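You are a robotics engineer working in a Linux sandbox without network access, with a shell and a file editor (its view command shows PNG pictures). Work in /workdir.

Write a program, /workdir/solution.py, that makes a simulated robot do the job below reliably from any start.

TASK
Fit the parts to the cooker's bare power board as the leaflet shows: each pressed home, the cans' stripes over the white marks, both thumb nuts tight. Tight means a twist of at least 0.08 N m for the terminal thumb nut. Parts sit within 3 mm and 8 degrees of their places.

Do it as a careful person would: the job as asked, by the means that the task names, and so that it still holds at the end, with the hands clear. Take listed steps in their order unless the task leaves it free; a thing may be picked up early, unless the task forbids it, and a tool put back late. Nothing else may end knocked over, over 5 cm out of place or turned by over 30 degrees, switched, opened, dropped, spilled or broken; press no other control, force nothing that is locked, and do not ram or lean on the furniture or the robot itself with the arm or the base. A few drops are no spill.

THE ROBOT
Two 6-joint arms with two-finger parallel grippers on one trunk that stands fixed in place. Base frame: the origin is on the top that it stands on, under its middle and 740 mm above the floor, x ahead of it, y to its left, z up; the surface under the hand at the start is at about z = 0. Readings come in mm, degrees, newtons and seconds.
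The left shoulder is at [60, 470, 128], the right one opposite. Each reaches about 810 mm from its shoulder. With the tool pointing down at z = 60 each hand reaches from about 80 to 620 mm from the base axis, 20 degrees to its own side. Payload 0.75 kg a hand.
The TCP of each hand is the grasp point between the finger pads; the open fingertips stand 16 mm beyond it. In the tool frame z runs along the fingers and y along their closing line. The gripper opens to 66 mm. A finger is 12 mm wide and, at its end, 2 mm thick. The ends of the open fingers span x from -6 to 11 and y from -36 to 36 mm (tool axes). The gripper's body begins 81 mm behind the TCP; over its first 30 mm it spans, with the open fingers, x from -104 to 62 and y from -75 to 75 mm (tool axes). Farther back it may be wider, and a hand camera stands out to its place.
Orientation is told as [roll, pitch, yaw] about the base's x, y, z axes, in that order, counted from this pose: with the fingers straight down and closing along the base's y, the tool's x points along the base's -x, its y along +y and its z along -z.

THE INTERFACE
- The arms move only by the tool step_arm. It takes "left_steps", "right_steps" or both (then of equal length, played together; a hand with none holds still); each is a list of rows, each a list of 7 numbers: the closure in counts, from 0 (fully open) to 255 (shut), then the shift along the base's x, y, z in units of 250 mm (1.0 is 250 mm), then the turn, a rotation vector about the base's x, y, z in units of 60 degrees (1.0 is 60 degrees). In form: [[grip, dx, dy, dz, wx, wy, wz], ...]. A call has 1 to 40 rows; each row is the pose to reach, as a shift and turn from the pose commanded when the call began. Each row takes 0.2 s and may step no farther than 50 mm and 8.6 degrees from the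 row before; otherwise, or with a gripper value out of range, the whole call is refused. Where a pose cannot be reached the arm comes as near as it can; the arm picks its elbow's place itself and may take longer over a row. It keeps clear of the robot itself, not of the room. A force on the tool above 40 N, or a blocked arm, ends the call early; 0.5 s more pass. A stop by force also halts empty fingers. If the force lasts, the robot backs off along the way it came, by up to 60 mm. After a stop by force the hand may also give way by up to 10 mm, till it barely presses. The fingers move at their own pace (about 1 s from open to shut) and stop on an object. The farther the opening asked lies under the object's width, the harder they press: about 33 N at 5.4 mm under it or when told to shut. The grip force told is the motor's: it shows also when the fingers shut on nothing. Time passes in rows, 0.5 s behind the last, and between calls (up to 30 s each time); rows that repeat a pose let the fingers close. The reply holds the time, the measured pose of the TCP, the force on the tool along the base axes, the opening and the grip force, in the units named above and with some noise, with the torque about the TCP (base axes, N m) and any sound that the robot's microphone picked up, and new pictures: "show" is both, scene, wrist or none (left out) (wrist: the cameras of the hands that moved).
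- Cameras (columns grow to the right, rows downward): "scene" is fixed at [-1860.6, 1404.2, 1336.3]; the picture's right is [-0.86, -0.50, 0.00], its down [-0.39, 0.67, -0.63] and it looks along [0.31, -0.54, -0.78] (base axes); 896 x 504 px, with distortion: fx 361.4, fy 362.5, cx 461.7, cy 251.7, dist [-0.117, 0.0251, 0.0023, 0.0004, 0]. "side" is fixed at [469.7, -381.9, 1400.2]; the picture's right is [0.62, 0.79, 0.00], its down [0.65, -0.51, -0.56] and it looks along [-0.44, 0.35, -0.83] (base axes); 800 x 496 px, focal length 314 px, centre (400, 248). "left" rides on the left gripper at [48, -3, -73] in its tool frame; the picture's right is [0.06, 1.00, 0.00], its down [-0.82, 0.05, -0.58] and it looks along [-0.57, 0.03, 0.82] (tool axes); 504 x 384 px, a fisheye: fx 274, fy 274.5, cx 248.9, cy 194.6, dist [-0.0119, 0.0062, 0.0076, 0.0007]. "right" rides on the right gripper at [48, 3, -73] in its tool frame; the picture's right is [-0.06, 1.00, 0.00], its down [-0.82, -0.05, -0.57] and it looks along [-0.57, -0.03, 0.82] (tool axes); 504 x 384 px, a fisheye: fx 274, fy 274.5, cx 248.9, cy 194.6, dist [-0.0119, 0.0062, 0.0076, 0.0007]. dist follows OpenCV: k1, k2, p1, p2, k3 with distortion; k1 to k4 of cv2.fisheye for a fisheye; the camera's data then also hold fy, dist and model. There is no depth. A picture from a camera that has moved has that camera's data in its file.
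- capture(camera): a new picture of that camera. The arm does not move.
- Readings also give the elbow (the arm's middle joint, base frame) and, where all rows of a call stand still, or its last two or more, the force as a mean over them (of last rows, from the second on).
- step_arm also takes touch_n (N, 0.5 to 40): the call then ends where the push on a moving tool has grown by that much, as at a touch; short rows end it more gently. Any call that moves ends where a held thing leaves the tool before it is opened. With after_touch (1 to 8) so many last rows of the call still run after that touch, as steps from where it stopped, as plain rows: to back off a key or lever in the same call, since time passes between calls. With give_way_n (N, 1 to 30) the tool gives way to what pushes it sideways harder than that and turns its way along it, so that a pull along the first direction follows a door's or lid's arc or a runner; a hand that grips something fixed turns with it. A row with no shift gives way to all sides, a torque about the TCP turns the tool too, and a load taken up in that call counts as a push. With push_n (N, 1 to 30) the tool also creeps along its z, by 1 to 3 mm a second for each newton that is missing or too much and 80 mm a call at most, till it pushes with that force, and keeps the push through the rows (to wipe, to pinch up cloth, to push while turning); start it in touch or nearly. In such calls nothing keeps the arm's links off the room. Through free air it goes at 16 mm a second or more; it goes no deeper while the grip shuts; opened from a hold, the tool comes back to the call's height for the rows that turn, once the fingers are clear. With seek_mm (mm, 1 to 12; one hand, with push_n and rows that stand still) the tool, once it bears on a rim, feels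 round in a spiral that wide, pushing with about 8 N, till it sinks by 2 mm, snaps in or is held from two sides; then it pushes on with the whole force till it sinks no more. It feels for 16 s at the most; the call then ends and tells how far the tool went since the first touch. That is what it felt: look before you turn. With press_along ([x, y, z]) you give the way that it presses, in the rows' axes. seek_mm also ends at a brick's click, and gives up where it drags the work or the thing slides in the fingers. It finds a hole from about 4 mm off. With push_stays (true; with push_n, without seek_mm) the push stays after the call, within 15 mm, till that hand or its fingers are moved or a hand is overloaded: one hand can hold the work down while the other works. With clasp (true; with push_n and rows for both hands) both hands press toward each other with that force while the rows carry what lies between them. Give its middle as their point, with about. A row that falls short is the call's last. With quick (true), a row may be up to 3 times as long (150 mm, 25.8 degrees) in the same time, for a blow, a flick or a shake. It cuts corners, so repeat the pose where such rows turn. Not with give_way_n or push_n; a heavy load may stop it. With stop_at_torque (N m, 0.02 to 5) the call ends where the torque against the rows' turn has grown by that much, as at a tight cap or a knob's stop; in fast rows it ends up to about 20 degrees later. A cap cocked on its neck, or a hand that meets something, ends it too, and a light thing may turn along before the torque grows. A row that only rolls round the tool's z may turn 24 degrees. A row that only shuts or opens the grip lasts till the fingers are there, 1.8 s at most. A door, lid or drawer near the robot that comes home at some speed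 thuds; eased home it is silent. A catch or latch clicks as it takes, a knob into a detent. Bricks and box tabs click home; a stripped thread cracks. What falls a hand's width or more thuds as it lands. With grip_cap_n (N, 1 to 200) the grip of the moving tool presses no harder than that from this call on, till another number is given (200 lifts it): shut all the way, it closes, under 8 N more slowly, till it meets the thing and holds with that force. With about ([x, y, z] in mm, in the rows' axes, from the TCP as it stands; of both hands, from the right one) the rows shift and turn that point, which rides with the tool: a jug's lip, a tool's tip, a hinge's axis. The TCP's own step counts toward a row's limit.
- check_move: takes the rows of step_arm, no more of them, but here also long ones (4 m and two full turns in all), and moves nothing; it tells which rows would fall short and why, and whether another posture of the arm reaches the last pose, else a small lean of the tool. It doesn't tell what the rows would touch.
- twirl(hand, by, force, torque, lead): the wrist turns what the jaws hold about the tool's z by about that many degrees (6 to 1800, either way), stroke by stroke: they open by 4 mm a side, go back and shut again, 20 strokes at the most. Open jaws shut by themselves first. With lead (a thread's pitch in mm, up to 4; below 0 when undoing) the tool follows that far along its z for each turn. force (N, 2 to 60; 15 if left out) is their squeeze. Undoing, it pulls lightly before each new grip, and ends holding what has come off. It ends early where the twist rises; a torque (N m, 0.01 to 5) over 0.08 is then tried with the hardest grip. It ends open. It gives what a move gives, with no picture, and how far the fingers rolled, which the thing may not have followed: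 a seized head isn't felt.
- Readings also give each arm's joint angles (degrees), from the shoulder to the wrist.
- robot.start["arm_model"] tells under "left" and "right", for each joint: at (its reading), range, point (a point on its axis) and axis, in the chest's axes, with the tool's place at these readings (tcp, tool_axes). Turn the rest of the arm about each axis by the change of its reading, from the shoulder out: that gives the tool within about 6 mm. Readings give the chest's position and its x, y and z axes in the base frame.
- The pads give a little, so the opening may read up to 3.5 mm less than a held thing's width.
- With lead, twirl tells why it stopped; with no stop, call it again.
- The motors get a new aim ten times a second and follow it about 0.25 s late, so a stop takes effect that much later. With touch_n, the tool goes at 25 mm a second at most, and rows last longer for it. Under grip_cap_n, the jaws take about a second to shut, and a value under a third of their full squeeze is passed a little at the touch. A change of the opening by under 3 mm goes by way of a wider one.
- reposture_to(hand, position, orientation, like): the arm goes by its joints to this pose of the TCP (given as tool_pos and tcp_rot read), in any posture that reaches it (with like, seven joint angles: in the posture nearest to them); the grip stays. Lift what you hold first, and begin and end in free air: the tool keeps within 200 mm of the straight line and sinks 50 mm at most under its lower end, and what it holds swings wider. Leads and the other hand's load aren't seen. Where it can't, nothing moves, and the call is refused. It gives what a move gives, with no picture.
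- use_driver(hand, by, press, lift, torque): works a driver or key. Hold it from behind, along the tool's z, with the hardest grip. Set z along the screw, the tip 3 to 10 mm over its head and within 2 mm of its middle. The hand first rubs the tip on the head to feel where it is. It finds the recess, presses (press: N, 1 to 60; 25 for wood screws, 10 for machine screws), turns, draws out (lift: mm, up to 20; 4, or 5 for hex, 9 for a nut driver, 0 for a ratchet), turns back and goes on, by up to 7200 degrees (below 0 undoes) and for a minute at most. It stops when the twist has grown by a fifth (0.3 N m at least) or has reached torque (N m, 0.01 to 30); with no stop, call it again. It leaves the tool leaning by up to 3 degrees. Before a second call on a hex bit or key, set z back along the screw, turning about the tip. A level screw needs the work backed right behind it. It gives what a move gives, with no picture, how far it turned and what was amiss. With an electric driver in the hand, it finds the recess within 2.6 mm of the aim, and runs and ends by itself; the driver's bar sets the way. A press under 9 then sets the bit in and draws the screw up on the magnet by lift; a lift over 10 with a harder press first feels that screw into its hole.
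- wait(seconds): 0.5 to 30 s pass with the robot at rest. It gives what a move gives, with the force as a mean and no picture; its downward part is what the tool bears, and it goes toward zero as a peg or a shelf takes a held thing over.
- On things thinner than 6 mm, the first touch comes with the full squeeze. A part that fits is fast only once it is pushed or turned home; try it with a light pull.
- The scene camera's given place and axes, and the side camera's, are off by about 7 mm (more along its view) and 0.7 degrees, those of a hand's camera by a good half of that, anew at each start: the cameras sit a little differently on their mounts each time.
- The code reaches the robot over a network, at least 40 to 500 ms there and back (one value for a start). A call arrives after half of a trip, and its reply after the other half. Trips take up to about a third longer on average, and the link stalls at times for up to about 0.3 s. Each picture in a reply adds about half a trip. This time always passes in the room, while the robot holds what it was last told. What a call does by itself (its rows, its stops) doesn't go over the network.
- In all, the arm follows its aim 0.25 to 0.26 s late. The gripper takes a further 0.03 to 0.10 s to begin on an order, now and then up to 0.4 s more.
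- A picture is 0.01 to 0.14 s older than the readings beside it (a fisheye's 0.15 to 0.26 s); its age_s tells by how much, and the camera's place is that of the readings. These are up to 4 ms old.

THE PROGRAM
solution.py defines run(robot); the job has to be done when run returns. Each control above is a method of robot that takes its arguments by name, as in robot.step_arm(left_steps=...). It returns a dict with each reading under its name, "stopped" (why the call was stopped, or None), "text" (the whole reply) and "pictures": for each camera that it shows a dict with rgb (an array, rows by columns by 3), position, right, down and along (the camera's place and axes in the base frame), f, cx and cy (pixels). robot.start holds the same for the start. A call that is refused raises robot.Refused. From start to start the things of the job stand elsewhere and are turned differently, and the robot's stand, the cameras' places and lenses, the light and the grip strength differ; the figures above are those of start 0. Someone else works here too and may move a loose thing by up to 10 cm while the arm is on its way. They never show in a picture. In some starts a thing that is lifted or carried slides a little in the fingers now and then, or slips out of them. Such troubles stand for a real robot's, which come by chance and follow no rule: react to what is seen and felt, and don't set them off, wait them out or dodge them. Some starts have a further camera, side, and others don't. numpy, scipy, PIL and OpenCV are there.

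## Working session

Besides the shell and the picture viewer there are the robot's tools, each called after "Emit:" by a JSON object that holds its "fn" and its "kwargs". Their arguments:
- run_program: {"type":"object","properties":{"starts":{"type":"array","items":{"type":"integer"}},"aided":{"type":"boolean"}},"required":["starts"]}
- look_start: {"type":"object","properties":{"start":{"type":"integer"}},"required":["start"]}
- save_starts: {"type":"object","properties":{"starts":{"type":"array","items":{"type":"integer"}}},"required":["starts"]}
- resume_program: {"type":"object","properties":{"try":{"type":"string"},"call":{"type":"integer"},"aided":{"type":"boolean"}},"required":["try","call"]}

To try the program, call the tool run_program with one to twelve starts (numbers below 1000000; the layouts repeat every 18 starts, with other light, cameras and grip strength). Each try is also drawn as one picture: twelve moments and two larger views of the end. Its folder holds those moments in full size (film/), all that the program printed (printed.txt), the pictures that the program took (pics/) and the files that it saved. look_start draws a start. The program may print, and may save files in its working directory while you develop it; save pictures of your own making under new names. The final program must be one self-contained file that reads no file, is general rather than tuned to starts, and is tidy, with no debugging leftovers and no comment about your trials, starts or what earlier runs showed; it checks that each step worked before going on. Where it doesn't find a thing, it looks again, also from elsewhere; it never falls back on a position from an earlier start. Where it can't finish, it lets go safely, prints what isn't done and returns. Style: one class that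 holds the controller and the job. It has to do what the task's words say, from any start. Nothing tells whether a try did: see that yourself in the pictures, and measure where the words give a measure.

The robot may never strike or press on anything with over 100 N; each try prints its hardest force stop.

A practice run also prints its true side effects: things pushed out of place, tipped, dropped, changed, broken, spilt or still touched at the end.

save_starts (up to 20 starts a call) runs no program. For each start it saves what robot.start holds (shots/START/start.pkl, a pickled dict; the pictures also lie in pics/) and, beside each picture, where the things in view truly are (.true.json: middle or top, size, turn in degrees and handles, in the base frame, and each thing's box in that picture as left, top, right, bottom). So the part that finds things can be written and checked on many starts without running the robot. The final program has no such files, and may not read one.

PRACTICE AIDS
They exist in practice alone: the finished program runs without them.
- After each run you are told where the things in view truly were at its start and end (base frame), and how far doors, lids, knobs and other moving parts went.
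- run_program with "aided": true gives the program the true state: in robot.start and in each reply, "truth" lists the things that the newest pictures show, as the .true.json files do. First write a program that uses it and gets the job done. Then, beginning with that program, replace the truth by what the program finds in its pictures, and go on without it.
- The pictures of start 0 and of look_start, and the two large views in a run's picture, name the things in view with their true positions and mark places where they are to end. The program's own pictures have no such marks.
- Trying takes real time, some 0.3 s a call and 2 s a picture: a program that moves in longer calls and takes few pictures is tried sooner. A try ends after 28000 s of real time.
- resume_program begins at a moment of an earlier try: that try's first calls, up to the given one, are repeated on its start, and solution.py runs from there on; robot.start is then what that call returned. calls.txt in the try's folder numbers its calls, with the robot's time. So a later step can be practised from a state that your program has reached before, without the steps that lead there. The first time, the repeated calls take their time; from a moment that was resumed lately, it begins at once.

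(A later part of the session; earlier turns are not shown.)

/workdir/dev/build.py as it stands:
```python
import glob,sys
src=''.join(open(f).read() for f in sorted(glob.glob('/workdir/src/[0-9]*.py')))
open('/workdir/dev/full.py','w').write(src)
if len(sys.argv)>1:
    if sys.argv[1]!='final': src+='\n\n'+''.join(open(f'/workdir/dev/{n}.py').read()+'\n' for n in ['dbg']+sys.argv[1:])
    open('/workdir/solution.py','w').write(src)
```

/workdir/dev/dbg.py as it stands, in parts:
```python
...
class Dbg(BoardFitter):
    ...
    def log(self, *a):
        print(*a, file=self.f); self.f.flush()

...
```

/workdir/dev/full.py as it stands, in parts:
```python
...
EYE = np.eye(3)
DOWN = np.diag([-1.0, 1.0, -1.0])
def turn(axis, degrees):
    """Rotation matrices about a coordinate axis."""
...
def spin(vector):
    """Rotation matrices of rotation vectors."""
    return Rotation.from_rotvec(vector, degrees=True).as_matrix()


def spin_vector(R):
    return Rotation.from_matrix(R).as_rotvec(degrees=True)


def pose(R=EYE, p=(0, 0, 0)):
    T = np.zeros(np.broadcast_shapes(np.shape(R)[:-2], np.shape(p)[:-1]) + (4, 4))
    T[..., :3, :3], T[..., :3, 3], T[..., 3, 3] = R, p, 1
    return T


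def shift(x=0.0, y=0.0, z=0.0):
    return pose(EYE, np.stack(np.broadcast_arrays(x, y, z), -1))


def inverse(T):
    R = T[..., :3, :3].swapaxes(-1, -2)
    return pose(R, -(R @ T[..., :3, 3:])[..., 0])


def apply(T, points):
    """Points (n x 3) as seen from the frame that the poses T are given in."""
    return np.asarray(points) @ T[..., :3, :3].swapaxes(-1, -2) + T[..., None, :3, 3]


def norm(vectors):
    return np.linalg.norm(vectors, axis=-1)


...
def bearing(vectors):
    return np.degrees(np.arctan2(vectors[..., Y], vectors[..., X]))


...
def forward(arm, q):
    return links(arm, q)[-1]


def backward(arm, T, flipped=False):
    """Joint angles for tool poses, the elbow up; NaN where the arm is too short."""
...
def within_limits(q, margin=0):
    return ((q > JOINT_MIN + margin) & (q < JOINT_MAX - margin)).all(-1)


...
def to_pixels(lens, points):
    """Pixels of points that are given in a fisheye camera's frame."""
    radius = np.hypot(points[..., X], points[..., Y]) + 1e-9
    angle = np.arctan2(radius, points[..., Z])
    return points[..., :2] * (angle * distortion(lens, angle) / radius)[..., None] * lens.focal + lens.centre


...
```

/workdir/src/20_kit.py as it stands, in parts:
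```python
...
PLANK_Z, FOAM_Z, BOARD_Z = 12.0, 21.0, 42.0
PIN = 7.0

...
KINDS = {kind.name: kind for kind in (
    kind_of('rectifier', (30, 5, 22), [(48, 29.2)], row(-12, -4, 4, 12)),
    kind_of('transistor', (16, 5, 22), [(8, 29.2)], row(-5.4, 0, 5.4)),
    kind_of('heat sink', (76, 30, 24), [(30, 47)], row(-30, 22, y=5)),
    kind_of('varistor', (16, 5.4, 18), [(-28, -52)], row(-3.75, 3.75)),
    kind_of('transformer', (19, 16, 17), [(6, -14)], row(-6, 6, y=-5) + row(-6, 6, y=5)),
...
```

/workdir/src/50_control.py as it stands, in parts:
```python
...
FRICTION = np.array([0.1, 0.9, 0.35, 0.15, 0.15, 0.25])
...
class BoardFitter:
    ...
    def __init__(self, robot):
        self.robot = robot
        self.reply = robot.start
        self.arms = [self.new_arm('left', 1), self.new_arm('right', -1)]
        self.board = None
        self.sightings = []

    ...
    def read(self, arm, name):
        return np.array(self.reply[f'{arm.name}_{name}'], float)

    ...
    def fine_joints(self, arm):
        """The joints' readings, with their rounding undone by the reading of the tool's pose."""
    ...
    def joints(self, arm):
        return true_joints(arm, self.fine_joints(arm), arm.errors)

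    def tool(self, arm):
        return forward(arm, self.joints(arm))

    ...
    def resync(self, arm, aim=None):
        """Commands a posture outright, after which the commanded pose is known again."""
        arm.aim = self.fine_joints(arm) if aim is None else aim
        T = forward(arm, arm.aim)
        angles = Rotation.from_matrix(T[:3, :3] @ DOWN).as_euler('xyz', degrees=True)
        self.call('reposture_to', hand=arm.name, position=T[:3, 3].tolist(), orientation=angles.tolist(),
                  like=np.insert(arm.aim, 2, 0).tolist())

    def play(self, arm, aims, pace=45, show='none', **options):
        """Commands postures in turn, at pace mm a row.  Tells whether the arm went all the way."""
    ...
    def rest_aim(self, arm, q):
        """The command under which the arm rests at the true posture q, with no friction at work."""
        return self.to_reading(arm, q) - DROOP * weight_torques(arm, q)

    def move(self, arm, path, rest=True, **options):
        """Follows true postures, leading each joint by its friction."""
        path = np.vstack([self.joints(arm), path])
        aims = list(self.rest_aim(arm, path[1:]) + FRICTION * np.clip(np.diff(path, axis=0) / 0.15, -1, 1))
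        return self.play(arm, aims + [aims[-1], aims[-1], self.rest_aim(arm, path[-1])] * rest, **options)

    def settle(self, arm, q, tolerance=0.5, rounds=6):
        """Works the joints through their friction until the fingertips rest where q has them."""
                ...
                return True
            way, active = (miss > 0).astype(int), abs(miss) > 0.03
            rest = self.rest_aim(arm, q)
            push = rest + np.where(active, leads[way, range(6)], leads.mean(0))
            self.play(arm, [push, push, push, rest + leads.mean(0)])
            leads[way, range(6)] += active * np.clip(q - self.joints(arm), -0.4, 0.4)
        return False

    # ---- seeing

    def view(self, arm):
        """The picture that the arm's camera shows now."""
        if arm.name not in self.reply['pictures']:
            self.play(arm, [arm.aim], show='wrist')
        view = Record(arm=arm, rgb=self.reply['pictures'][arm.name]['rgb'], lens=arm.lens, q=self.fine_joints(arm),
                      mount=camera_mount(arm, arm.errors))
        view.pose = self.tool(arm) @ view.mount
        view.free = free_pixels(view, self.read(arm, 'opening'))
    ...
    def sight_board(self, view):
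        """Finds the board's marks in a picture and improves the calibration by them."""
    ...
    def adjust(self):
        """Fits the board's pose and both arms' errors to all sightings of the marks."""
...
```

View /tmp/a.png

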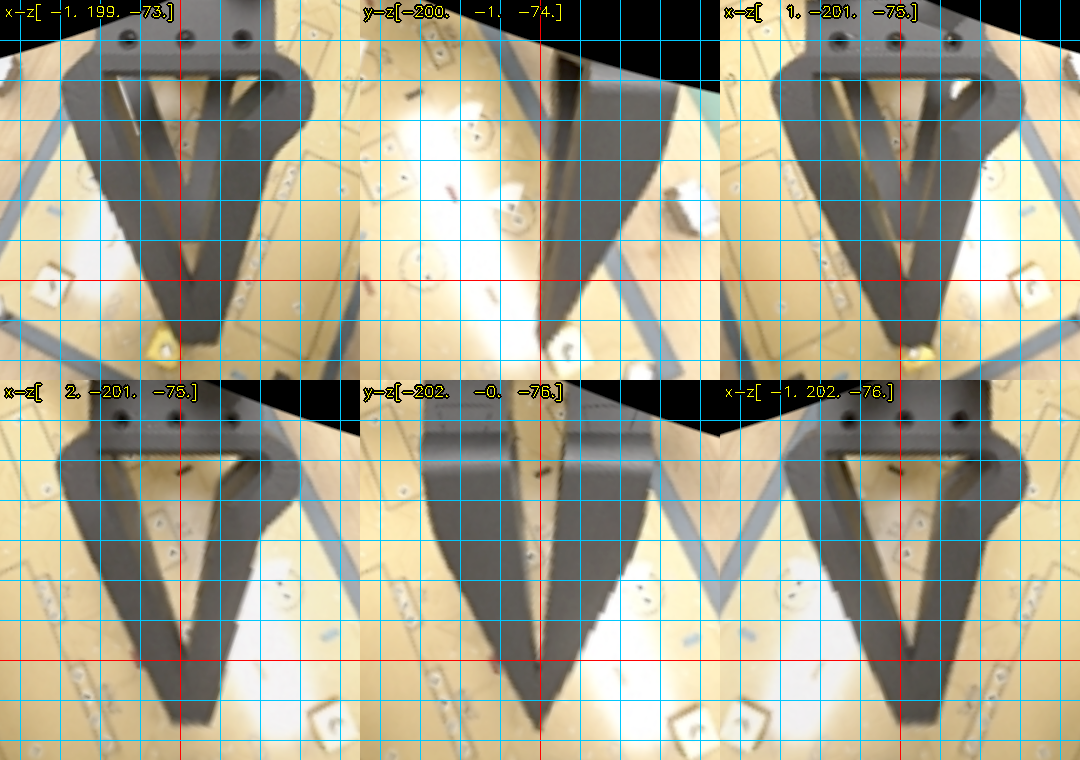

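```bash
cd /workdir/src && cat > 25_hand.py <<'E'
# ------------------------------------------------- the hand and its obstacles

# Cross-sections of a finger in the tool's frame: z, x from and to, and y from and to, counted from its pad.
FINGER = np.array([(16, -1.5, 8.5, 0, 1.5), (11, -4, 10, 0, 4), (5, -7, 11.5, 0.5, 7.5), (-2, -10.5, 13, 1, 11),
                   (-10, -14, 16, 2, 15), (-20, -18, 19, 3, 20), (-32, -22, 23, 4, 24), (-45, -27, 30, 5, 26),
                   (-58, -25, 25, 5, 26), (-75, -24, 24, 3, 28)])
PAD = np.array([3.5, 0, 12.5])
# The hand's body as boxes, each from its lowest to its highest corner.
HAND_BODY = [((-40, -75, -115), (35, 75, -76)), ((-104, -30, -125), (62, 30, -81)),
             ((32, -18, -85), (62, 18, -66)), ((-35, -35, -230), (35, 35, -125))]
FAR = 30.0


def box_points(low, high, spacing):
    """Points all over the surface of a box."""
    axes = [np.linspace(a, b, int(np.ceil((b - a) / spacing)) + 1) for a, b in zip(low, high)]
    points = np.array(list(product(*axes)))
    return points[((points == low) | (points == high)).any(1)]


BODY_POINTS = np.vstack([box_points(low, high, 26) for low, high in HAND_BODY])


def finger_points(opening):
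    """Points on the fingers, by finger and cross-section."""
    return np.array([[[(x, side * (opening / 2 + y), z) for x in np.linspace(x0, x1, 4) for y in ys]
                      for z, x0, x1, *ys in FINGER] for side in (-1, 1)])


def hand_shape(opening, load=()):
    """Points on the hand and on what it holds, with the room that each point needs."""
    points = np.vstack([BODY_POINTS, finger_points(opening).reshape(-1, 3), np.reshape(load, (-1, 3))])
    return Record(points=points, room=np.clip(-points[:, Z] / 20, 0, 4))


def free_pixels(view, opening):
    """Which pixels of a hand's picture are not hidden by its own fingers."""
    free = np.zeros(view.rgb.shape[:2], np.uint8)
    cv2.circle(free, view.lens.centre.astype(int).tolist(), 292, 1, -1)
    for finger in to_pixels(view.lens, apply(inverse(view.mount), finger_points(opening))):
        for pair in zip(finger, finger[1:]):
            cv2.fillConvexPoly(free, cv2.convexHull(np.vstack(pair).round().astype(np.int32)), 0)
    return cv2.erode(free, np.ones((7, 7)), borderValue=0) > 0


def block(frame, low, high):
    """An obstacle: a box between two corners in a frame."""
    corners = apply(frame, list(product(*zip(low, high))))
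    return Record(into=inverse(frame @ pose(EYE, np.add(low, high) / 2)), half=np.subtract(high, low) / 2,
                  low=corners.min(0), high=corners.max(0))


def box_distance(offsets, half):
    outside = abs(offsets) - half
    return norm(np.maximum(outside, 0)) + np.minimum(outside.max(-1), 0)


def distances(points, blocks):
    """From each point to the nearest obstacle, up to FAR; negative inside one."""
    flat = points.reshape(-1, 3)
    order = np.argsort(flat[:, Z])
    x, y, z = flat[order].T.copy()
    nearest = np.full(len(flat), FAR)
    for b in blocks:
        end = np.searchsorted(z, b.high[Z] + FAR)
        near = order[:end][(x[:end] > b.low[X] - FAR) & (x[:end] < b.high[X] + FAR)
                           & (y[:end] > b.low[Y] - FAR) & (y[:end] < b.high[Y] + FAR)]
        nearest[near] = np.minimum(nearest[near], box_distance(apply(b.into, flat[near]), b.half))
    return nearest.reshape(points.shape[:-1])


def clearance(tools, shape, blocks):
    """The room that the hand has at each of some tool poses."""
    return (distances(apply(tools, shape.points), blocks) - shape.room).min(-1)


def plank_blocks(plank):
    blocks = [block(plank, (-300, -145, -20), (300, 135, PLANK_Z))]
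    blocks += [block(plank, (x - 61, -110, 0), (x + 61, 110, FOAM_Z)) for x in (-207.5, 207.5)]
    blocks += [block(plank, (x - 10, -123, 0), (x + 10, -115, 32)) for x in (20, 70)]
    return blocks + [block(plank, (x - 3, -126, 0), (x + 3, -114, 26)) for x in (-63, -37)]


def board_blocks(board):
    blocks = [block(board, (-118, -83, 0), (118, 83, 18)), block(board, (-105, -70, 0), (105, 70, BOARD_Z))]
    blocks += [block(board, (x - 5, y - 7, 0), (x + 5, y + 7, 45)) for x in (-106, 106) for y in (-63, 63)]
    blocks += [block(board, (x - 6, y - 6, 0), (x + 6, y + 6, POST_Z)) for x, y in POSTS]
    blocks += [block(board, (x - 2, y - 2, 0), (x + 2, y + 2, STUD_Z)) for x, y in POSTS]
    return blocks + [block(board, (x - 3, y - 5, 0), (x + 3, y + 5, 56)) for x, y in FUSE_CLIPS]


E
sed -i 's/^PIN = 7.0/PIN = 7.0\nPOSTS, POST_Z, STUD_Z = [(85, 10), (85, -44)], 56.0, 64.0\nFUSE_CLIPS = [(-86, -51), (-60, -51)]/' 20_kit.py
python3 - <<'E'
s=open('50_control.py').read()
s=s.replace('''        self.board = None
''','''        self.board = self.plank = self.leaflet = None
        self.parts = []
''',1)
s=s.replace('''    # ---- seeing
''','''    def set_opening(self, arm, opening, **options):
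        arm.grip = int(np.clip(round(255 * (1 - opening / 66)), 0, 255))
        self.play(arm, [arm.aim], **options)
        return float(self.read(arm, 'opening'))

    def obstacles(self, arm, ignore=None):
        """What the arm's hand has to keep clear of."""
        base = np.eye(4)
        blocks = [block(base, (-500, -900, -99), (900, 900, 0)), block(base, (-50, -50, 0), (50, 50, 45)),
                  block(base, (-25, -25, 0), (25, 25, 900))]
        blocks += [block(base, a.shoulder + (-200, -100, -150), a.shoulder + (100, 100, -108)) for a in self.arms]
        blocks += [block(base, a.shoulder + (-70, -70, -150), a.shoulder + (70, 70, 40)) for a in self.arms]
        blocks.append(block(self.tool(self.other(arm)), (-104, -75, -230), (62, 75, 16)))
        if self.board is None:
            return blocks + [block(base, (0, -420, 0), (520, 420, 90)), block(base, (480, -900, 0), (900, 900, 900))]
        plank = self.board if self.plank is None else self.plank
        leaflet = plank @ shift(y=185) if self.leaflet is None else self.leaflet
        width = 310 if self.leaflet is None else 215
        blocks += plank_blocks(plank) + board_blocks(self.board)
        blocks += [block(leaflet @ pose(turn(X, 55), (0, 0, 12)), (-width, 0, -120), (width, 320, 0)),
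                   block(plank, (-900, 380, 0), (900, 600, 900))]
        if self.plank is None:
            blocks.append(block(plank, (-420, -220, 0), (420, 220, 65)))
        return blocks + [block(part.pose, part.kind.low, part.kind.high) for part in self.parts
                         if part is not ignore and part is not arm.held and part.pose is not None]

    def shape(self, arm, opening=None):
        part = arm.held
        load = apply(part.in_hand, box_points(part.kind.low, part.kind.high, 10)) if part else ()
        return hand_shape(self.read(arm, 'opening') if opening is None else opening, load)

    def postures(self, arm, tools):
        """Joint angles for tool poses, the forearm rolled as little as can be; NaN if out of reach."""
        q, other = backward(arm, tools), backward(arm, tools, True)
        flip = within_limits(other) & (~within_limits(q) | (abs(q[..., 3]) > 110))
        q = np.where(flip[..., None], other, q)
        return np.where(within_limits(q)[..., None], q, np.nan)

    def travel(self, arm, q, **options):
        """Goes to a posture through free air, over whatever is in the way."""
        start, shape, blocks = self.joints(arm), self.shape(arm), self.obstacles(arm)
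        ends = forward(arm, np.array([start, q]))
        room_at_ends, ways = clearance(ends, shape, blocks), []
        for lifts in ((0, 0), (4, 4), (10, 4), (4, 10), (10, 10), (18, 18), (30, 30), (45, 45)):
            corners = [start, start - np.eye(6)[1] * lifts[0], q - np.eye(6)[1] * lifts[1], q]
            tools = forward(arm, np.vstack([np.linspace(a, b, 1 + int(abs((b - a) / (2, 2, 2, 4, 4, 8)).max()))
                                            for a, b in zip(corners, corners[1:])]))
            gone = norm(tools[:, None, :3, 3] - ends[:, :3, 3])
            wanted = np.minimum(20, (room_at_ends - 2 + gone / 5).min(1))
            ways.append(((clearance(tools, shape, blocks) - wanted).min(), corners[1:] if any(lifts) else [q]))
            if ways[-1][0] > 0:
                break
        return self.move(arm, max(ways, key=lambda way: way[0])[1], **options)

    def park(self, arm):
        q = backward(arm, pose(turn(Z, arm.side * 25) @ DOWN, arm.shoulder + (270, arm.side * 125, 90)))
        if abs(q - self.joints(arm)).max() > 5:
            self.travel(arm, q)

    def slide(self, arm, tool, **options):
        """Moves the tool in a straight line."""
        return self.move(arm, self.line(arm, self.joints(arm), tool), **options)

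    def line(self, arm, q, tool):
        """Postures along a straight line from the posture q to a tool pose, as far as the arm reaches."""
        start = forward(arm, q)
        way, swing = tool[:3, 3] - start[:3, 3], spin_vector(tool[:3, :3] @ start[:3, :3].T)
        shares = np.linspace(0, 1, 2 + int(norm(way) / 15))[:, None]
        path = backward(arm, pose(spin(swing * shares) @ start[:3, :3], start[:3, 3] + way * shares), q[4] < 0)
        count = np.cumprod(within_limits(path[1:], -4) & (abs(np.diff(path, axis=0)).max(1) < 30)).sum()
        return path[1:1 + count] if count else q[None]

    # ---- seeing

    def viewpoints(self, arm, R, target, distance, ahead=15, aside=0):
        """Tool poses, turned as R, from which the camera has a target so many degrees off the fingers' line."""
        ray = (turn(Y, -ahead) @ turn(X, aside))[:, Z]
        return pose(R, target - R @ (ray * distance + arm.mount[:3, 3]))

    def look_from(self, arm, tools, room=12):
        """Takes a picture from the first of some tool poses that the arm can take."""
        q = self.postures(arm, tools)
        good = within_limits(q) & (q[:, 2] > 25) & (clearance(tools, self.shape(arm), self.obstacles(arm)) > room)
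        if good.any() and self.travel(arm, q[good.argmax()], show='wrist'):
            return self.view(arm)
        return None

    def calibrate(self, arm):
        """Looks at the board from many sides, to learn where it and the arm truly are."""
        self.park(self.other(arm))
        for x, y in ((260, 0), (200, 60), (320, -60), (320, 60), (200, -60), (260, 140), (260, -140), (380, 0)):
            spot = np.array([x, y, BOARD_Z]) if self.board is None else apply(self.board, [(-y, x - 260, BOARD_Z)])[0]
            view = self.look_from(arm, self.viewpoints(arm, turn(X, -arm.side * np.arange(10, 50, 10)) @ DOWN, spot, 220))
            if view and self.sight_board(view):
                break
        else:
            raise RuntimeError('the board was not found')
        for roll, pitch, lean in ((30, -10, 15), (0, 0, -10), (-70, -10, 20), (-125, -20, -5), (-40, -35, -20),
                                  (40, -35, 25), (130, -15, -10), (80, 12, -25), (20, 5, 25), (-50, 5, -25), (-110, 0, 0)):
            spot = apply(self.board, [(-15 * arm.side, -5, BOARD_Z)])[0]
            R = (turn(Z, bearing(spot - arm.shoulder)) @ turn(Y, pitch - np.arange(0, 30, 5))
                 @ turn(X, lean * arm.side) @ turn(Z, roll * arm.side) @ DOWN)
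            view = self.look_from(arm, np.vstack([self.viewpoints(arm, R, spot, d) for d in (150, 170, 190, 220)]), 25)
            if view:
                self.sight_board(view)
        if sum(s.arm is arm for s in self.sightings) < 7:
            raise RuntimeError(f'the {arm.name} camera does not make out the board')
''')
open('50_control.py','w').write(s)
E
cd ../dev; cat > e2.py <<'E'
class E(Dbg):
    def hand(self):
        A, B = self.arms; self.calibrate(B); self.calibrate(A); self.log(self.adjust(), A.errors, B.errors)
        self.tag = 'hand'
        p = np.array([290, -70, 190.]); yaw = bearing(p - A.shoulder); d = turn(Z, yaw)[:, 0]
        q = backward(A, pose(turn(Z, yaw) @ turn(Y, -80) @ DOWN, p), True); self.log(q)
        self.travel(A, q)
        self.travel(B, backward(B, pose(turn(Z, yaw) @ turn(Y, 40) @ DOWN, p + 10 * d + [0, 0, 130])))
        for r in (-90, -45, 0, 45, 90, 160):
            q[5] = r; self.play(A, [q] * 2); self.view(B)
    def contact(self, name, home, tries):
        a = self.arms[int(home[0] > 0)]; self.calibrate(a); self.log(self.adjust(), a.errors); self.tag = 'x'; B = self.plank = self.board; K = KINDS[name]
        G = pose(DOWN, (0, 0, K.size[2] - 8)) @ pose(EYE, -PAD); P = np.array([*K.places[0], 42])
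        T = B @ shift(*home, 21) @ G
        if not within_limits(backward(a, np.array([T, B @ shift(*P) @ G])), 10).all(): G = pose(turn(Z, 180)) @ G
        T = B @ shift(*home, 21) @ G
        self.travel(a, backward(a, shift(z=40) @ T), show='wrist'); self.view(a); self.set_opening(a, 20)
        self.slide(a, T, pace=15); self.settle(a, backward(a, T))
        self.set_opening(a, 0); self.view(a); G = inverse(B @ shift(*home, 21)) @ self.tool(a); self.log('G', G[:3, 3]); G[1, 3] = 0
        self.slide(a, shift(z=15) @ T, pace=5); self.slide(a, shift(z=70) @ T, show='wrist'); self.view(a)
        for d in tries:
            p = P + [*d, 0] if len(d) == 2 else np.array(d, float)
            T = B @ shift(*p) @ G; self.log('TRY', d)
            self.travel(a, backward(a, shift(z=80 - p[2]) @ T)); self.slide(a, shift(z=11) @ T, pace=15); q = backward(a, shift(z=10) @ T); self.settle(a, q, .4)
            for d in (4, 9, 14, 20, 28):
                dq = backward(a, shift(z=10 - d) @ T) - q
                ok = self.play(a, [self.rest_aim(a, q + dq) + FRICTION * np.clip(dq / .15, -1, 1)] * 3, pace=4, show='wrist' if d == 28 else 'none')
                Q = inverse(B @ shift(*(P if p[2] > 30 else p))) @ self.tool(a) @ inverse(G)
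                self.log('DEPTH', d, Q[:3, 3], spin_vector(Q[:3, :3]), self.read(a, 'wrist_force'), self.fine_joints(a) - a.aim)
                if not ok: break
            self.view(a); self.log('TRUTH', [(apply(inverse(B), [t['centre']])[0], t['centre'], t['yaw'], t['tilt']) for t in self.reply['truth'] if name in t['name'] or 'holder' in t['name']])
            self.slide(a, shift(z=15) @ T, pace=5); self.slide(a, shift(z=80 - p[2]) @ T)
            if self.read(a, 'opening') < 1: break
        self.view(a)
    def main(self):
        for a in self.arms: self.resync(a)
        self.tag = 'cal'; s = int(os.getcwd().split('start')[-1])
        if s == 9: self.hand()
        if s == 0: self.contact('transistor', (235, -85), [(205, -60, 21), (0, -3), (0, -2), (0, -1.3), (0, -.7), (0, 0)])
        if s == 12: self.contact('rectifier', (175, 25), [(3, 0), (2, 0), (1.3, 0), (.7, 0), (0, 0)])
def run(robot): E(robot).main()
E
python3 build.py e2
```

```text
(no output)
```

Emit:
{"fn": "run_program", "kwargs": {"starts": [9,0,12], "aided": true}}

```text
start 9: the program ran to its end; ended at 148 s after 47 calls; force stops 0; side effects: none; picture: runs/009_start9/film.png
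truly, at the start (base frame, mm): power transistor middle [228.0, -250.0, 29.0], turned -90.0 degrees; bridge rectifier middle [338.0, -190.0, 29.0], turned -90.0 degrees; finned heat sink middle [471.0, 213.0, 13.0], turned -87.0 degrees; black box capacitor middle [485.0, -15.0, 9.0], turned -137.0 degrees; blue box capacitor middle [134.0, 174.0, 7.0], turned 16.0 degrees; ring choke middle [283.0, -366.0, 7.0], turned 45.0 degrees; yellow box capacitor middle [459.0, -296.0, 14.0], turned -134.0 degrees; disc varistor middle [283.0, 225.0, 27.0], turned -90.0 degrees; brown can capacitor middle [465.0, -161.0, 8.0], turned 85.0 degrees; small transformer middle [183.0, 246.0, 24.0], turned -14.0 degrees; blue can capacitor middle [205.0, 122.0, 20.0], turned -5.0 degrees; blue can capacitor middle [200.0, 83.0, 18.0], turned 0.0 degrees; round buzzer middle [282.0, 272.0, 21.0], turned 171.0 degrees; spring clip middle [194.0, -35.0, 26.0], turned -90.0 degrees; spring clip middle [194.0, -85.0, 26.0], turned -90.0 degrees; terminal thumb nut middle [245.0, 221.0, 27.0], turned 7.0 degrees
truly, at the end (base frame, mm): power transistor middle [228.0, -250.0, 29.0], turned -90.0 degrees; bridge rectifier middle [338.0, -190.0, 29.0], turned -90.0 degrees; finned heat sink middle [471.0, 213.0, 13.0], turned -87.0 degrees; black box capacitor middle [485.0, -15.0, 9.0], turned -137.0 degrees; blue box capacitor middle [134.0, 174.0, 7.0], turned 16.0 degrees; ring choke middle [283.0, -366.0, 7.0], turned 45.0 degrees; yellow box capacitor middle [459.0, -296.0, 14.0], turned -134.0 degrees; disc varistor middle [283.0, 225.0, 27.0], turned -90.0 degrees; brown can capacitor middle [465.0, -161.0, 8.0], turned 85.0 degrees; small transformer middle [183.0, 246.0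, 24.0], turned -14.0 degrees; round buzzer middle [282.0, 272.0, 21.0], turned 171.0 degrees; spring clip middle [194.0, -35.0, 26.0], turned -90.0 degrees; spring clip middle [194.0, -85.0, 26.0], turned -90.0 degrees; terminal thumb nut middle [245.0, 221.0, 27.0], turned 7.0 degrees; terminal thumb nut middle [338.0, -255.0, 27.0], turned -90.0 degrees; ceramic fuse middle [193.0, 35.0, 25.0], turned -90.0 degrees

start 0: the program ran to its end; ended at 234 s after 116 calls; force stops 1, the hardest at 40 N; side effects: pb transistor is still touched; picture: runs/009_start0/film.png
truly, at the start (base frame, mm): power transistor middle [178.0, -250.0, 29.0], turned -90.0 degrees; bridge rectifier middle [288.0, -190.0, 29.0], turned -90.0 degrees; finned heat sink middle [161.0, 297.0, 20.0], turned -141.0 degrees; black box capacitor middle [373.0, -355.0, 9.0], turned -104.0 degrees; blue box capacitor middle [120.0, 218.0, 19.0], turned -24.0 degrees; ring choke middle [282.0, -327.0, 13.0], turned 90.0 degrees; yellow box capacitor middle [130.0, -331.0, 13.0], turned 115.0 degrees; disc varistor middle [233.0, 225.0, 27.0], turned -90.0 degrees; brown can capacitor middle [444.0, 7.0, 8.0], turned 1.0 degrees; blue can capacitor middle [216.0, -149.0, 18.0], turned 112.0 degrees; blue can capacitor middle [230.0, -338.0, 6.0], turned -101.0 degrees; round buzzer middle [437.0, -121.0, 7.0], turned -75.0 degrees; spring clip middle [144.0, -35.0, 26.0], turned -90.0 degrees; spring clip middle [144.0, -85.0, 26.0], turned -90.0 degrees; terminal thumb nut middle [225.0, 191.0, 27.0], turned -56.0 degrees; terminal thumb nut middle [355.0, -175.0, 27.0], turned -96.0 degrees
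truly, at the end (base frame, mm): power transistor middle [295.0, -23.0, 92.0], turned -90.0 degrees; bridge rectifier middle [288.0, -190.0, 29.0], turned -90.0 degrees; finned heat sink middle [161.0, 297.0, 20.0], turned -141.0 degrees; black box capacitor middle [373.0, -355.0, 9.0], turned -104.0 degrees; blue box capacitor middle [120.0, 218.0, 19.0], turned -24.0 degrees; ring choke middle [282.0, -327.0, 13.0], turned 90.0 degrees; disc varistor middle [233.0, 225.0, 27.0], turned -90.0 degrees; brown can capacitor middle [444.0, 7.0, 8.0], turned 1.0 degrees; small transformer middle [104.0, 85.0, 12.0], turned -95.0 degrees; blue can capacitor middle [216.0, -149.0, 18.0], turned 112.0 degrees; round buzzer middle [437.0, -121.0, 7.0], turned -75.0 degrees; spring clip middle [144.0, -35.0, 26.0], turned -90.0 degrees; spring clip middle [144.0, -85.0, 26.0], turned -90.0 degrees; terminal thumb nut middle [225.0, 191.0, 27.0], turned -56.0 degrees; terminal thumb nut middle [355.0, -175.0, 27.0], turned -96.0 degrees; ceramic fuse middle [143.0, 35.0, 25.0], turned -90.0 degrees

start 12: the program ran to its end; ended at 185 s after 97 calls; force stops 0; side effects: pb bridge is still touched; picture: runs/009_start12/film.png
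truly, at the start (base frame, mm): power transistor middle [128.0, -250.0, 29.0], turned -90.0 degrees; bridge rectifier middle [238.0, -190.0, 29.0], turned -90.0 degrees; finned heat sink middle [372.0, 140.0, 13.0], turned 102.0 degrees; black box capacitor middle [306.0, -330.0, 13.0], turned -3.0 degrees; blue box capacitor middle [47.0, 267.0, 7.0], turned -88.0 degrees; ring choke middle [321.0, -37.0, 19.0], turned -177.0 degrees; yellow box capacitor middle [3.0, -189.0, 7.0], turned 84.0 degrees; brown can capacitor middle [94.0, -331.0, 8.0], turned -78.0 degrees; blue can capacitor middle [229.0, 295.0, 6.0], turned -69.0 degrees; blue can capacitor middle [56.0, -272.0, 6.0], turned -172.0 degrees; spring clip middle [94.0, -35.0, 26.0], turned -90.0 degrees; spring clip middle [94.0, -85.0, 26.0], turned -90.0 degrees; terminal thumb nut middle [210.0, 194.0, 27.0], turned 112.0 degrees; terminal thumb nut middle [194.0, -206.0, 27.0], turned 123.0 degrees; ceramic fuse middle [93.0, 35.0, 25.0], turned -90.0 degrees
truly, at the end (base frame, mm): bridge rectifier middle [242.0, -64.0, 85.0], turned -90.0 degrees; finned heat sink middle [372.0, 140.0, 13.0], turned 102.0 degrees; black box capacitor middle [306.0, -330.0, 13.0], turned -3.0 degrees; blue box capacitor middle [47.0, 267.0, 7.0], turned -88.0 degrees; ring choke middle [321.0, -37.0, 19.0], turned -177.0 degrees; yellow box capacitor middle [3.0, -189.0, 7.0], turned 84.0 degrees; brown can capacitor middle [94.0, -331.0, 8.0], turned -78.0 degrees; blue can capacitor middle [229.0, 295.0, 6.0], turned -69.0 degrees; spring clip middle [94.0, -35.0, 26.0], turned -90.0 degrees; spring clip middle [94.0, -85.0, 26.0], turned -90.0 degrees; ceramic fuse middle [93.0, 35.0, 25.0], turned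 -90.0 degrees; circuit board holder middle [213.0, -15.0, 38.0], turned -90.0 degrees; circuit job board middle [208.0, -15.0, 16.0], turned -90.0 degrees; power board leaflet middle [518.0, -14.0, 133.0], turned -90.0 degrees
```

```bash
cd /workdir; for s in 0 12; do grep -E "^(0\.|G|TRY|DEPTH|TRUTH)|sound|stopped|heard" runs/009_start$s/log.txt | sed 's/array//g; s/  */ /g' | cut -c1-260; done
```

```text
0.3439476747308424 [ 0.25 0.04 -0.49 0.3 0.58 -0.08 -4.04 0.9 0.36 -0.3 0.47 -0.01 0. 0.02 -0.13 0.14]
G [ 3.83 1.62 27.15]
TRY (205, -60, 21)
DEPTH 4 [0.25 0.18 6.48] [-0.03 0.04 -0.12] [ 1.5 0. 12.4] [-0.09 -0.25 -0.02 0.08 0.16 0. ]
DEPTH 9 [-0.16 0.57 6.18] [ 0.14 0.28 -0.12] [-0.4 -1.5 26.9] [-0.1 -0.94 -0.32 0.05 0.86 0.01]
DEPTH 14 [-2.26 1.37 5.35] [ 0.51 1.07 -0.14] [-2.4 -2.8 36.2] [-0.08 -1.68 -0.42 0.13 0.83 -0.01]
 #40 100s r contact [202.3, -220.8, 51.8] [1.2, 2.0, -90.5] F [-2.4, -1.6, 0.0] op 3.8 33.0 stopped in row 4 (right hand): the force on the tool passed its limit at 40 N (the readings are from after the stop); the commanded pose is now the measured one
DEPTH 20 [-4.48 1.35 4.22] [ 0.75 1.79 -0.1 ] [-2.4 -1.6 0. ] [0. 0. 0. 0. 0. 0.]
TRUTH [(([203.07, -57.97, 35. ]), [202.0, -217.0, 36.0], -90.0, 5), (([ 0.89, 2.43, 37. ]), [263.0, -15.0, 38.0], -90.0, 0)]
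TRY (0, -3)
DEPTH 4 [-1.59 -2.99 8.43] [0.25 0.36 0.01] [ 0. -1. 2.1] [ 0.11 0.45 -0.11 -0.03 -0.01 0.11]
DEPTH 9 [-1.88 -2.65 6.8 ] [0.36 0.57 0. ] [1.1 3.3 4.4] [ 0.09 0.15 -0.25 -0.04 0.19 0.11]
DEPTH 14 [-2.41 -2.52 3.84] [0.48 0.81 0. ] [0.7 2.4 4.6] [ 0.1 -0.08 -0.26 -0.03 0.16 0.11]
DEPTH 20 [-3.92 -0.27 2.04] [ 0.83 1.38 -0.01] [1. 3.1 6.9] [-0.02 -0.38 -0.55 -0.09 0.09 0.01]
 #56 127s r contact [292.0, -24.4, 65.5] [1.4, 1.7, -90.5] F [0.2, 1.3, 13.0] op 3.8 32.8 heard: snap
DEPTH 28 [-3.68 -0.13 -3. ] [ 0.9 1.48 -0.01] [ 0.2 1.3 13. ] [-0.04 -0.73 -0.54 -0.11 0.3 0.01]
TRUTH [(([ 7.81, 31.45, 49. ]), [292.0, -22.0, 50.0], -90.0, 5), (([ 0.89, 2.43, 37. ]), [263.0, -15.0, 38.0], -90.0, 0)]
 #57 131s r slide/move [291.3, -25.4, 87.3] [0.9, 0.7, -90.5] F [-1.9, -3.8, -4.1] op 3.8 33.2 heard: pop
TRY (0, -2)
DEPTH 4 [-1.29 -0.99 8.65] [ 0.2 0.48 -0.09] [-1.6 -2.5 1.8] [-0.05 0.41 -0.08 0.08 -0.09 0.02]
DEPTH 9 [-2.15 -0.45 7.41] [ 0.36 0.76 -0.09] [1.3 2.4 4.5] [-0.06 0.15 -0.36 0.06 0.14 0.02]
DEPTH 14 [-3.46 -0.16 4.33] [ 0.58 1.21 -0.08] [0.6 2.6 4.4] [-0.02 -0.11 -0.29 0.07 -0.18 0.04]
DEPTH 20 [-3.42 -0.13 1.12] [ 0.57 1.2 -0.08] [ 0.2 -0.3 8.5] [-0.03 -0.28 -0.54 0.07 0.26 0.04]
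 #70 152s r contact [292.1, -24.9, 65.4] [1.3, 1.7, -90.5] F [2.6, 1.5, 18.6] op 3.8 33.3 heard: snap
DEPTH 28 [-3.24 -0.03 -3.13] [ 0.77 1.43 -0.02] [ 2.6 1.5 18.6] [-0.01 -0.8 -0.39 -0.01 0.33 0.01]
TRUTH [(([ 7.81, 31.45, 49. ]), [292.0, -22.0, 50.0], -90.0, 4), (([ 0.89, 2.43, 37. ]), [263.0, -15.0, 38.0], -90.0, 0)]
 #71 155s r slide/move [291.1, -26.6, 85.7] [0.9, 0.5, -90.4] F [-3.7, -6.4, -4.1] op 3.8 32.8 heard: pop
TRY (0, -1.3)
DEPTH 4 [-1.03 -0.89 8.39] [ 0.34 0.41 -0.19] [1.5 1.4 1.1] [ 0.07 0.32 0.13 -0.09 -0.2 0.29]
DEPTH 9 [-0.88 -0.82 5.41] [ 0.43 0.58 -0.2 ] [2.7 3.9 3.3] [ 0.05 0.03 0.23 -0.09 -0.21 0.28]
DEPTH 14 [-1.75 -0.39 3.8 ] [ 0.54 0.8 -0.2 ] [-0.5 -0.6 4.5] [ 0.05 -0.16 -0.09 -0.09 0.07 0.28]
DEPTH 20 [-3.09 0.02 1.62] [ 0.73 1.16 -0.14] [0.2 0.9 9.2] [ 0.08 -0.45 -0.35 -0.09 0.2 0.25]
 #83 175s r contact [292.0, -25.2, 65.3] [1.4, 1.7, -90.6] F [1.6, 3.2, 16.6] op 3.8 33.2 heard: snap
DEPTH 28 [-2.95 -0.06 -3.26] [ 0.89 1.45 -0.14] [ 1.6 3.2 16.6] [ 0.09 -0.96 -0.07 -0.11 0.1 0.26]
TRUTH [(([ 7.81, 31.45, 49. ]), [292.0, -22.0, 50.0], -90.0, 3), (([ 0.89, 2.43, 37. ]), [263.0, -15.0, 38.0], -90.0, 0)]
 #84 179s r slide/move [292.9, -26.4, 85.7] [0.9, 0.5, -90.6] F [-4.2, -6.1, -4.3] op 3.8 33.2 heard: pop
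TRY (0, -0.7)
DEPTH 4 [-1.46 0.71 9.22] [0.31 0.57 0. ] [-0.8 -0.5 1.7] [-0.06 0.35 -0.07 0.01 -0.16 -0.06]
DEPTH 9 [-1.75 0.54 7.43] [0.4 0.68 0.03] [0.7 2.6 4.4] [-0.02 0.09 -0.26 -0.01 0.15 -0.03]
DEPTH 14 [-3.13 -0.04 4.22] [0.5 1.08 0.11] [2.4 1.9 4. ] [ 0.07 -0.15 -0.2 0.08 -0.08 -0.05]
DEPTH 20 [-3.07 -0.05 0.03] [0.66 1.3 0.17] [ 2.5 5.2 10.7] [ 0.09 -0.49 0.05 0.03 -0.24 -0.08]
 #98 201s r contact [292.2, -25.0, 65.4] [1.2, 1.6, -90.3] F [0.2, -0.4, 16.3] op 3.8 33.5 heard: snap
DEPTH 28 [-3.09 -0.01 -3.13] [0.72 1.36 0.17] [ 0.2 -0.4 16.3] [ 0.1 -0.87 -0.26 0.01 0.36 -0.07]
TRUTH [(([ 7.81, 31.45, 49. ]), [292.0, -22.0, 50.0], -90.0, 3), (([ 0.89, 2.43, 37. ]), [263.0, -15.0, 38.0], -90.0, 0)]
 #99 205s r slide/move [292.7, -24.8, 87.6] [1.0, 0.9, -90.5] F [0.9, 3.3, -0.6] op 3.8 32.9 heard: pop
TRY (0, 0)
DEPTH 4 [-0.64 2.2 6.94] [0.3 0.22 0.01] [3.7 7.5 2.4] [-0.12 0.65 -0.15 -0.13 -0.06 -0.08]
DEPTH 9 [-1.1 1.96 3.58] [0.4 0.49 0.02] [2.7 3.8 5.2] [-0.08 0.39 -0.01 -0.1 -0.22 -0.07]
DEPTH 14 [-1.88 2.08 3.26] [0.66 0.97 0.03] [ 5.4 8.9 12.3] [-0.05 -0.17 0.03 -0.12 -0.26 -0.04]
DEPTH 20 [-2.78 2.26 3.2 ] [0.91 1.48 0.09] [ 2.8 6.4 16. ] [-0.03 -0.79 -0.05 -0.1 -0.12 -0.08]
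DEPTH 28 [-4.33 2.44 3.17] [1.28 2.11 0.18] [ 0.2 1.3 23.7] [ 0.05 -1.57 -0.26 -0.14 0.14 -0.08]
TRUTH [(([ 6.8 , 33.45, 55. ]), [294.0, -21.0, 56.0], -90.0, 2), (([ 0.89, 2.43, 37. ]), [263.0, -15.0, 38.0], -90.0, 0)]
0.34928267895098164 [ 0.03 0.33 0.3 0.8 2.88 -5.46 4.67 3.05 -1.69 -0.01 -0.54 -0.09 0.01 -0.07 -0.04 0.12]
G [ 3.5 0.41 27.13]
TRY (3, 0)
DEPTH 4 [2.3 0.56 8.29] [ 0.14 0.32 -0.04] [0.4 2. 5.7] [-0.03 0.16 -0.04 0.03 0.05 0. ]
DEPTH 9 [1.73 0.83 6.48] [ 0.22 0.49 -0.04] [ 1.4 5.9 15.7] [-0.03 -0.11 -0.29 0.02 0.36 -0. ]
DEPTH 14 [ 0.23 -0.12 3.23] [0.27 1.1 0.16] [ 0.6 2.9 11.6] [ 0.06 -0.46 -0.07 0.23 -0.08 -0.2 ]
 #34 83s r contact [235.8, -57.0, 72.0] [2.2, 4.3, -95.0] F [1.8, 3.1, 17.7] op 3.8 32.1 heard: snap
DEPTH 20 [ 0.14 0.05 -0.17] [0.31 1.25 0.14] [ 1.8 3.1 17.7] [ 0.04 -0.76 -0.14 0.25 0.13 -0.22]
DEPTH 28 [-0.47 0.22 -0.76] [0.46 1.6 0.14] [-0.4 0.3 26.9] [ 0.05 -1.51 -0.49 0.26 0.86 -0.23]
TRUTH [(([49.45, 41.86, 49.71]), [242.0, -63.0, 49.0], -90.0, 0), (([ 1.51, 12.76, 38.71]), [213.0, -15.0, 38.0], -90.0, 0)]
 #36 88s r slide/move [234.9, -61.1, 85.1] [2.0, 2.7, -95.1] F [0.1, 0.6, -3.3] op 3.8 32.1 heard: pop
TRY (2, 0)
DEPTH 4 [ 2.33 -0.12 7.33] [ 0.02 0.22 -0.03] [1.4 3.4 4.8] [-0.04 0.11 0.23 0.1 -0.04 -0.04]
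DEPTH 9 [ 0.78 -0.38 5.46] [0.1 0.74 0.06] [0.7 4.2 7.2] [ 0.01 -0.24 0.15 0.25 -0.12 -0.15]
DEPTH 14 [ 0.05 -0.53 3.48] [0.05 0.88 0.09] [-0.5 0.5 9.4] [ 0.01 -0.44 -0.16 0.35 0.28 -0.23]
 #48 106s r contact [235.4, -56.2, 71.7] [2.0, 4.1, -95.1] F [1.1, 0.4, 14.7] op 3.8 32.2 heard: snap
DEPTH 20 [-0.48 -0.45 -0.51] [0.14 1.15 0.08] [ 1.1 0.4 14.7] [ 0.01 -0.71 -0.14 0.39 0.26 -0.24]
DEPTH 28 [-0.74 -0.3 -0.66] [0.26 1.41 0.13] [-1.9 -1.1 28. ] [ 0.02 -1.49 -0.53 0.37 1.14 -0.3 ]
TRUTH [(([49.45, 41.86, 49.71]), [242.0, -63.0, 49.0], -90.0, 0), (([ 1.51, 12.76, 38.71]), [213.0, -15.0, 38.0], -90.0, 0)]
 #50 111s r slide/move [235.9, -59.0, 85.6] [2.2, 2.9, -95.1] F [1.7, 4.1, -0.3] op 3.8 32.1 heard: pop
TRY (1.3, 0)
DEPTH 4 [ 0.91 -0.41 6.48] [0.05 0.34 0.07] [1.2 4.4 5.5] [ 0.03 0.19 0.29 0.12 -0.29 -0.08]
DEPTH 9 [ 0.17 -0.68 5.19] [0.06 0.6 0.06] [-0.5 -0.8 5.9] [ 0.05 -0.15 0.07 0.22 0.02 -0.1 ]
DEPTH 14 [-0.53 -0.52 3.06] [0.16 0.82 0.06] [-0.2 1.3 11.2] [ 0.07 -0.42 -0.1 0.22 0.22 -0.09]
 #63 130s r contact [235.2, -56.2, 71.3] [2.1, 4.0, -95.0] F [0.6, 0.7, 16.5] op 3.8 32.0 heard: snap
DEPTH 20 [-0.5 -0.62 -0.82] [0.2 0.95 0.11] [ 0.6 0.7 16.5] [ 0.07 -0.69 -0.1 0.23 0.36 -0.15]
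DEPTH 28 [-0.65 -0.44 -0.95] [0.32 1.26 0.14] [-1.1 -1.3 27.1] [ 0.05 -1.52 -0.41 0.25 1.17 -0.23]
TRUTH [(([49.45, 41.86, 49.71]), [242.0, -63.0, 49.0], -90.0, 0), (([ 1.51, 12.76, 38.71]), [213.0, -15.0, 38.0], -90.0, 0)]
 #65 135s r slide/move [235.5, -60.2, 85.0] [2.0, 2.7, -95.0] F [1.4, 2.9, -0.4] op 3.8 31.9 heard: pop
TRY (0.7, 0)
DEPTH 4 [1.02 0.52 7.41] [ 0.21 0.21 -0.05] [2.1 2.2 4.2] [-0.02 0.11 0.23 -0.09 -0.09 0.07]
DEPTH 9 [ 0.48 -0.28 4.75] [0.31 0.51 0.04] [-1.6 -2.1 6.3] [ 0.09 -0.24 0.31 -0.07 -0.13 0.07]
DEPTH 14 [ 0.08 -0.36 3.69] [0.25 0.58 0.07] [-0.7 -0.2 9.7] [ 0.08 -0.51 -0.08 0.02 0.49 -0.01]
 #78 153s r contact [235.4, -56.1, 71.5] [2.2, 3.9, -95.1] F [-0.8, 0.7, 15.2] op 3.8 32.1 heard: snap
DEPTH 20 [-0.51 -0.35 -0.61] [0.32 0.85 0.06] [-0.8 0.7 15.2] [ 0.09 -0.75 -0.04 0.07 0.41 -0.02]
DEPTH 28 [-0.75 -0.04 -0.9 ] [0.44 1.16 0.04] [-2.7 -2.7 28.9] [ 0.06 -1.54 -0.39 0.08 1.22 -0.05]
TRUTH [(([49.45, 41.86, 49.71]), [242.0, -63.0, 49.0], -90.0, 0), (([ 1.51, 12.76, 38.71]), [213.0, -15.0, 38.0], -90.0, 0)]
 #80 159s r slide/move [235.4, -58.4, 85.1] [2.0, 2.8, -95.0] F [-0.1, 1.6, -1.1] op 3.8 32.0 heard: pop
TRY (0, 0)
DEPTH 4 [-0.25 -0.35 6.7 ] [0.15 0.33 0.08] [0.8 2.1 5. ] [ 0.06 0.13 0.34 0.02 -0.32 -0.03]
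DEPTH 9 [-0.55 -0.36 3.95] [0.25 0.6 0.08] [0.2 2.6 8.5] [ 0.07 -0.17 0.37 0.03 -0.32 -0.02]
DEPTH 14 [-0.56 -0.33 2.44] [0.3 0.76 0.07] [-1.6 0. 13.3] [ 0.06 -0.55 0.25 0.05 0. -0.04]
 #93 178s r contact [235.5, -55.9, 71.4] [2.2, 3.8, -95.1] F [-0.4, -1.4, 15.0] op 3.8 31.4 heard: snap
DEPTH 20 [-0.7 -0.25 -0.78] [0.32 0.81 0.07] [-0.4 -1.4 15. ] [ 0.06 -0.78 0.05 0.06 0.4 -0.05]
DEPTH 28 [-1.02 -0.12 -1.03] [0.59 1.46 0.11] [ 0.5 -1.5 29.2] [ 0.06 -1.83 0.11 0.06 0.67 -0.1 ]
TRUTH [(([49.45, 41.86, 49.71]), [242.0, -63.0, 49.0], -90.0, 0), (([ 1.51, 12.76, 38.71]), [213.0, -15.0, 38.0], -90.0, 0)]
 #95 183s r slide/move [236.0, -57.1, 83.3] [1.9, 2.8, -95.1] F [3.6, 7.5, -1.2] op 3.8 31.7 heard: pop
```

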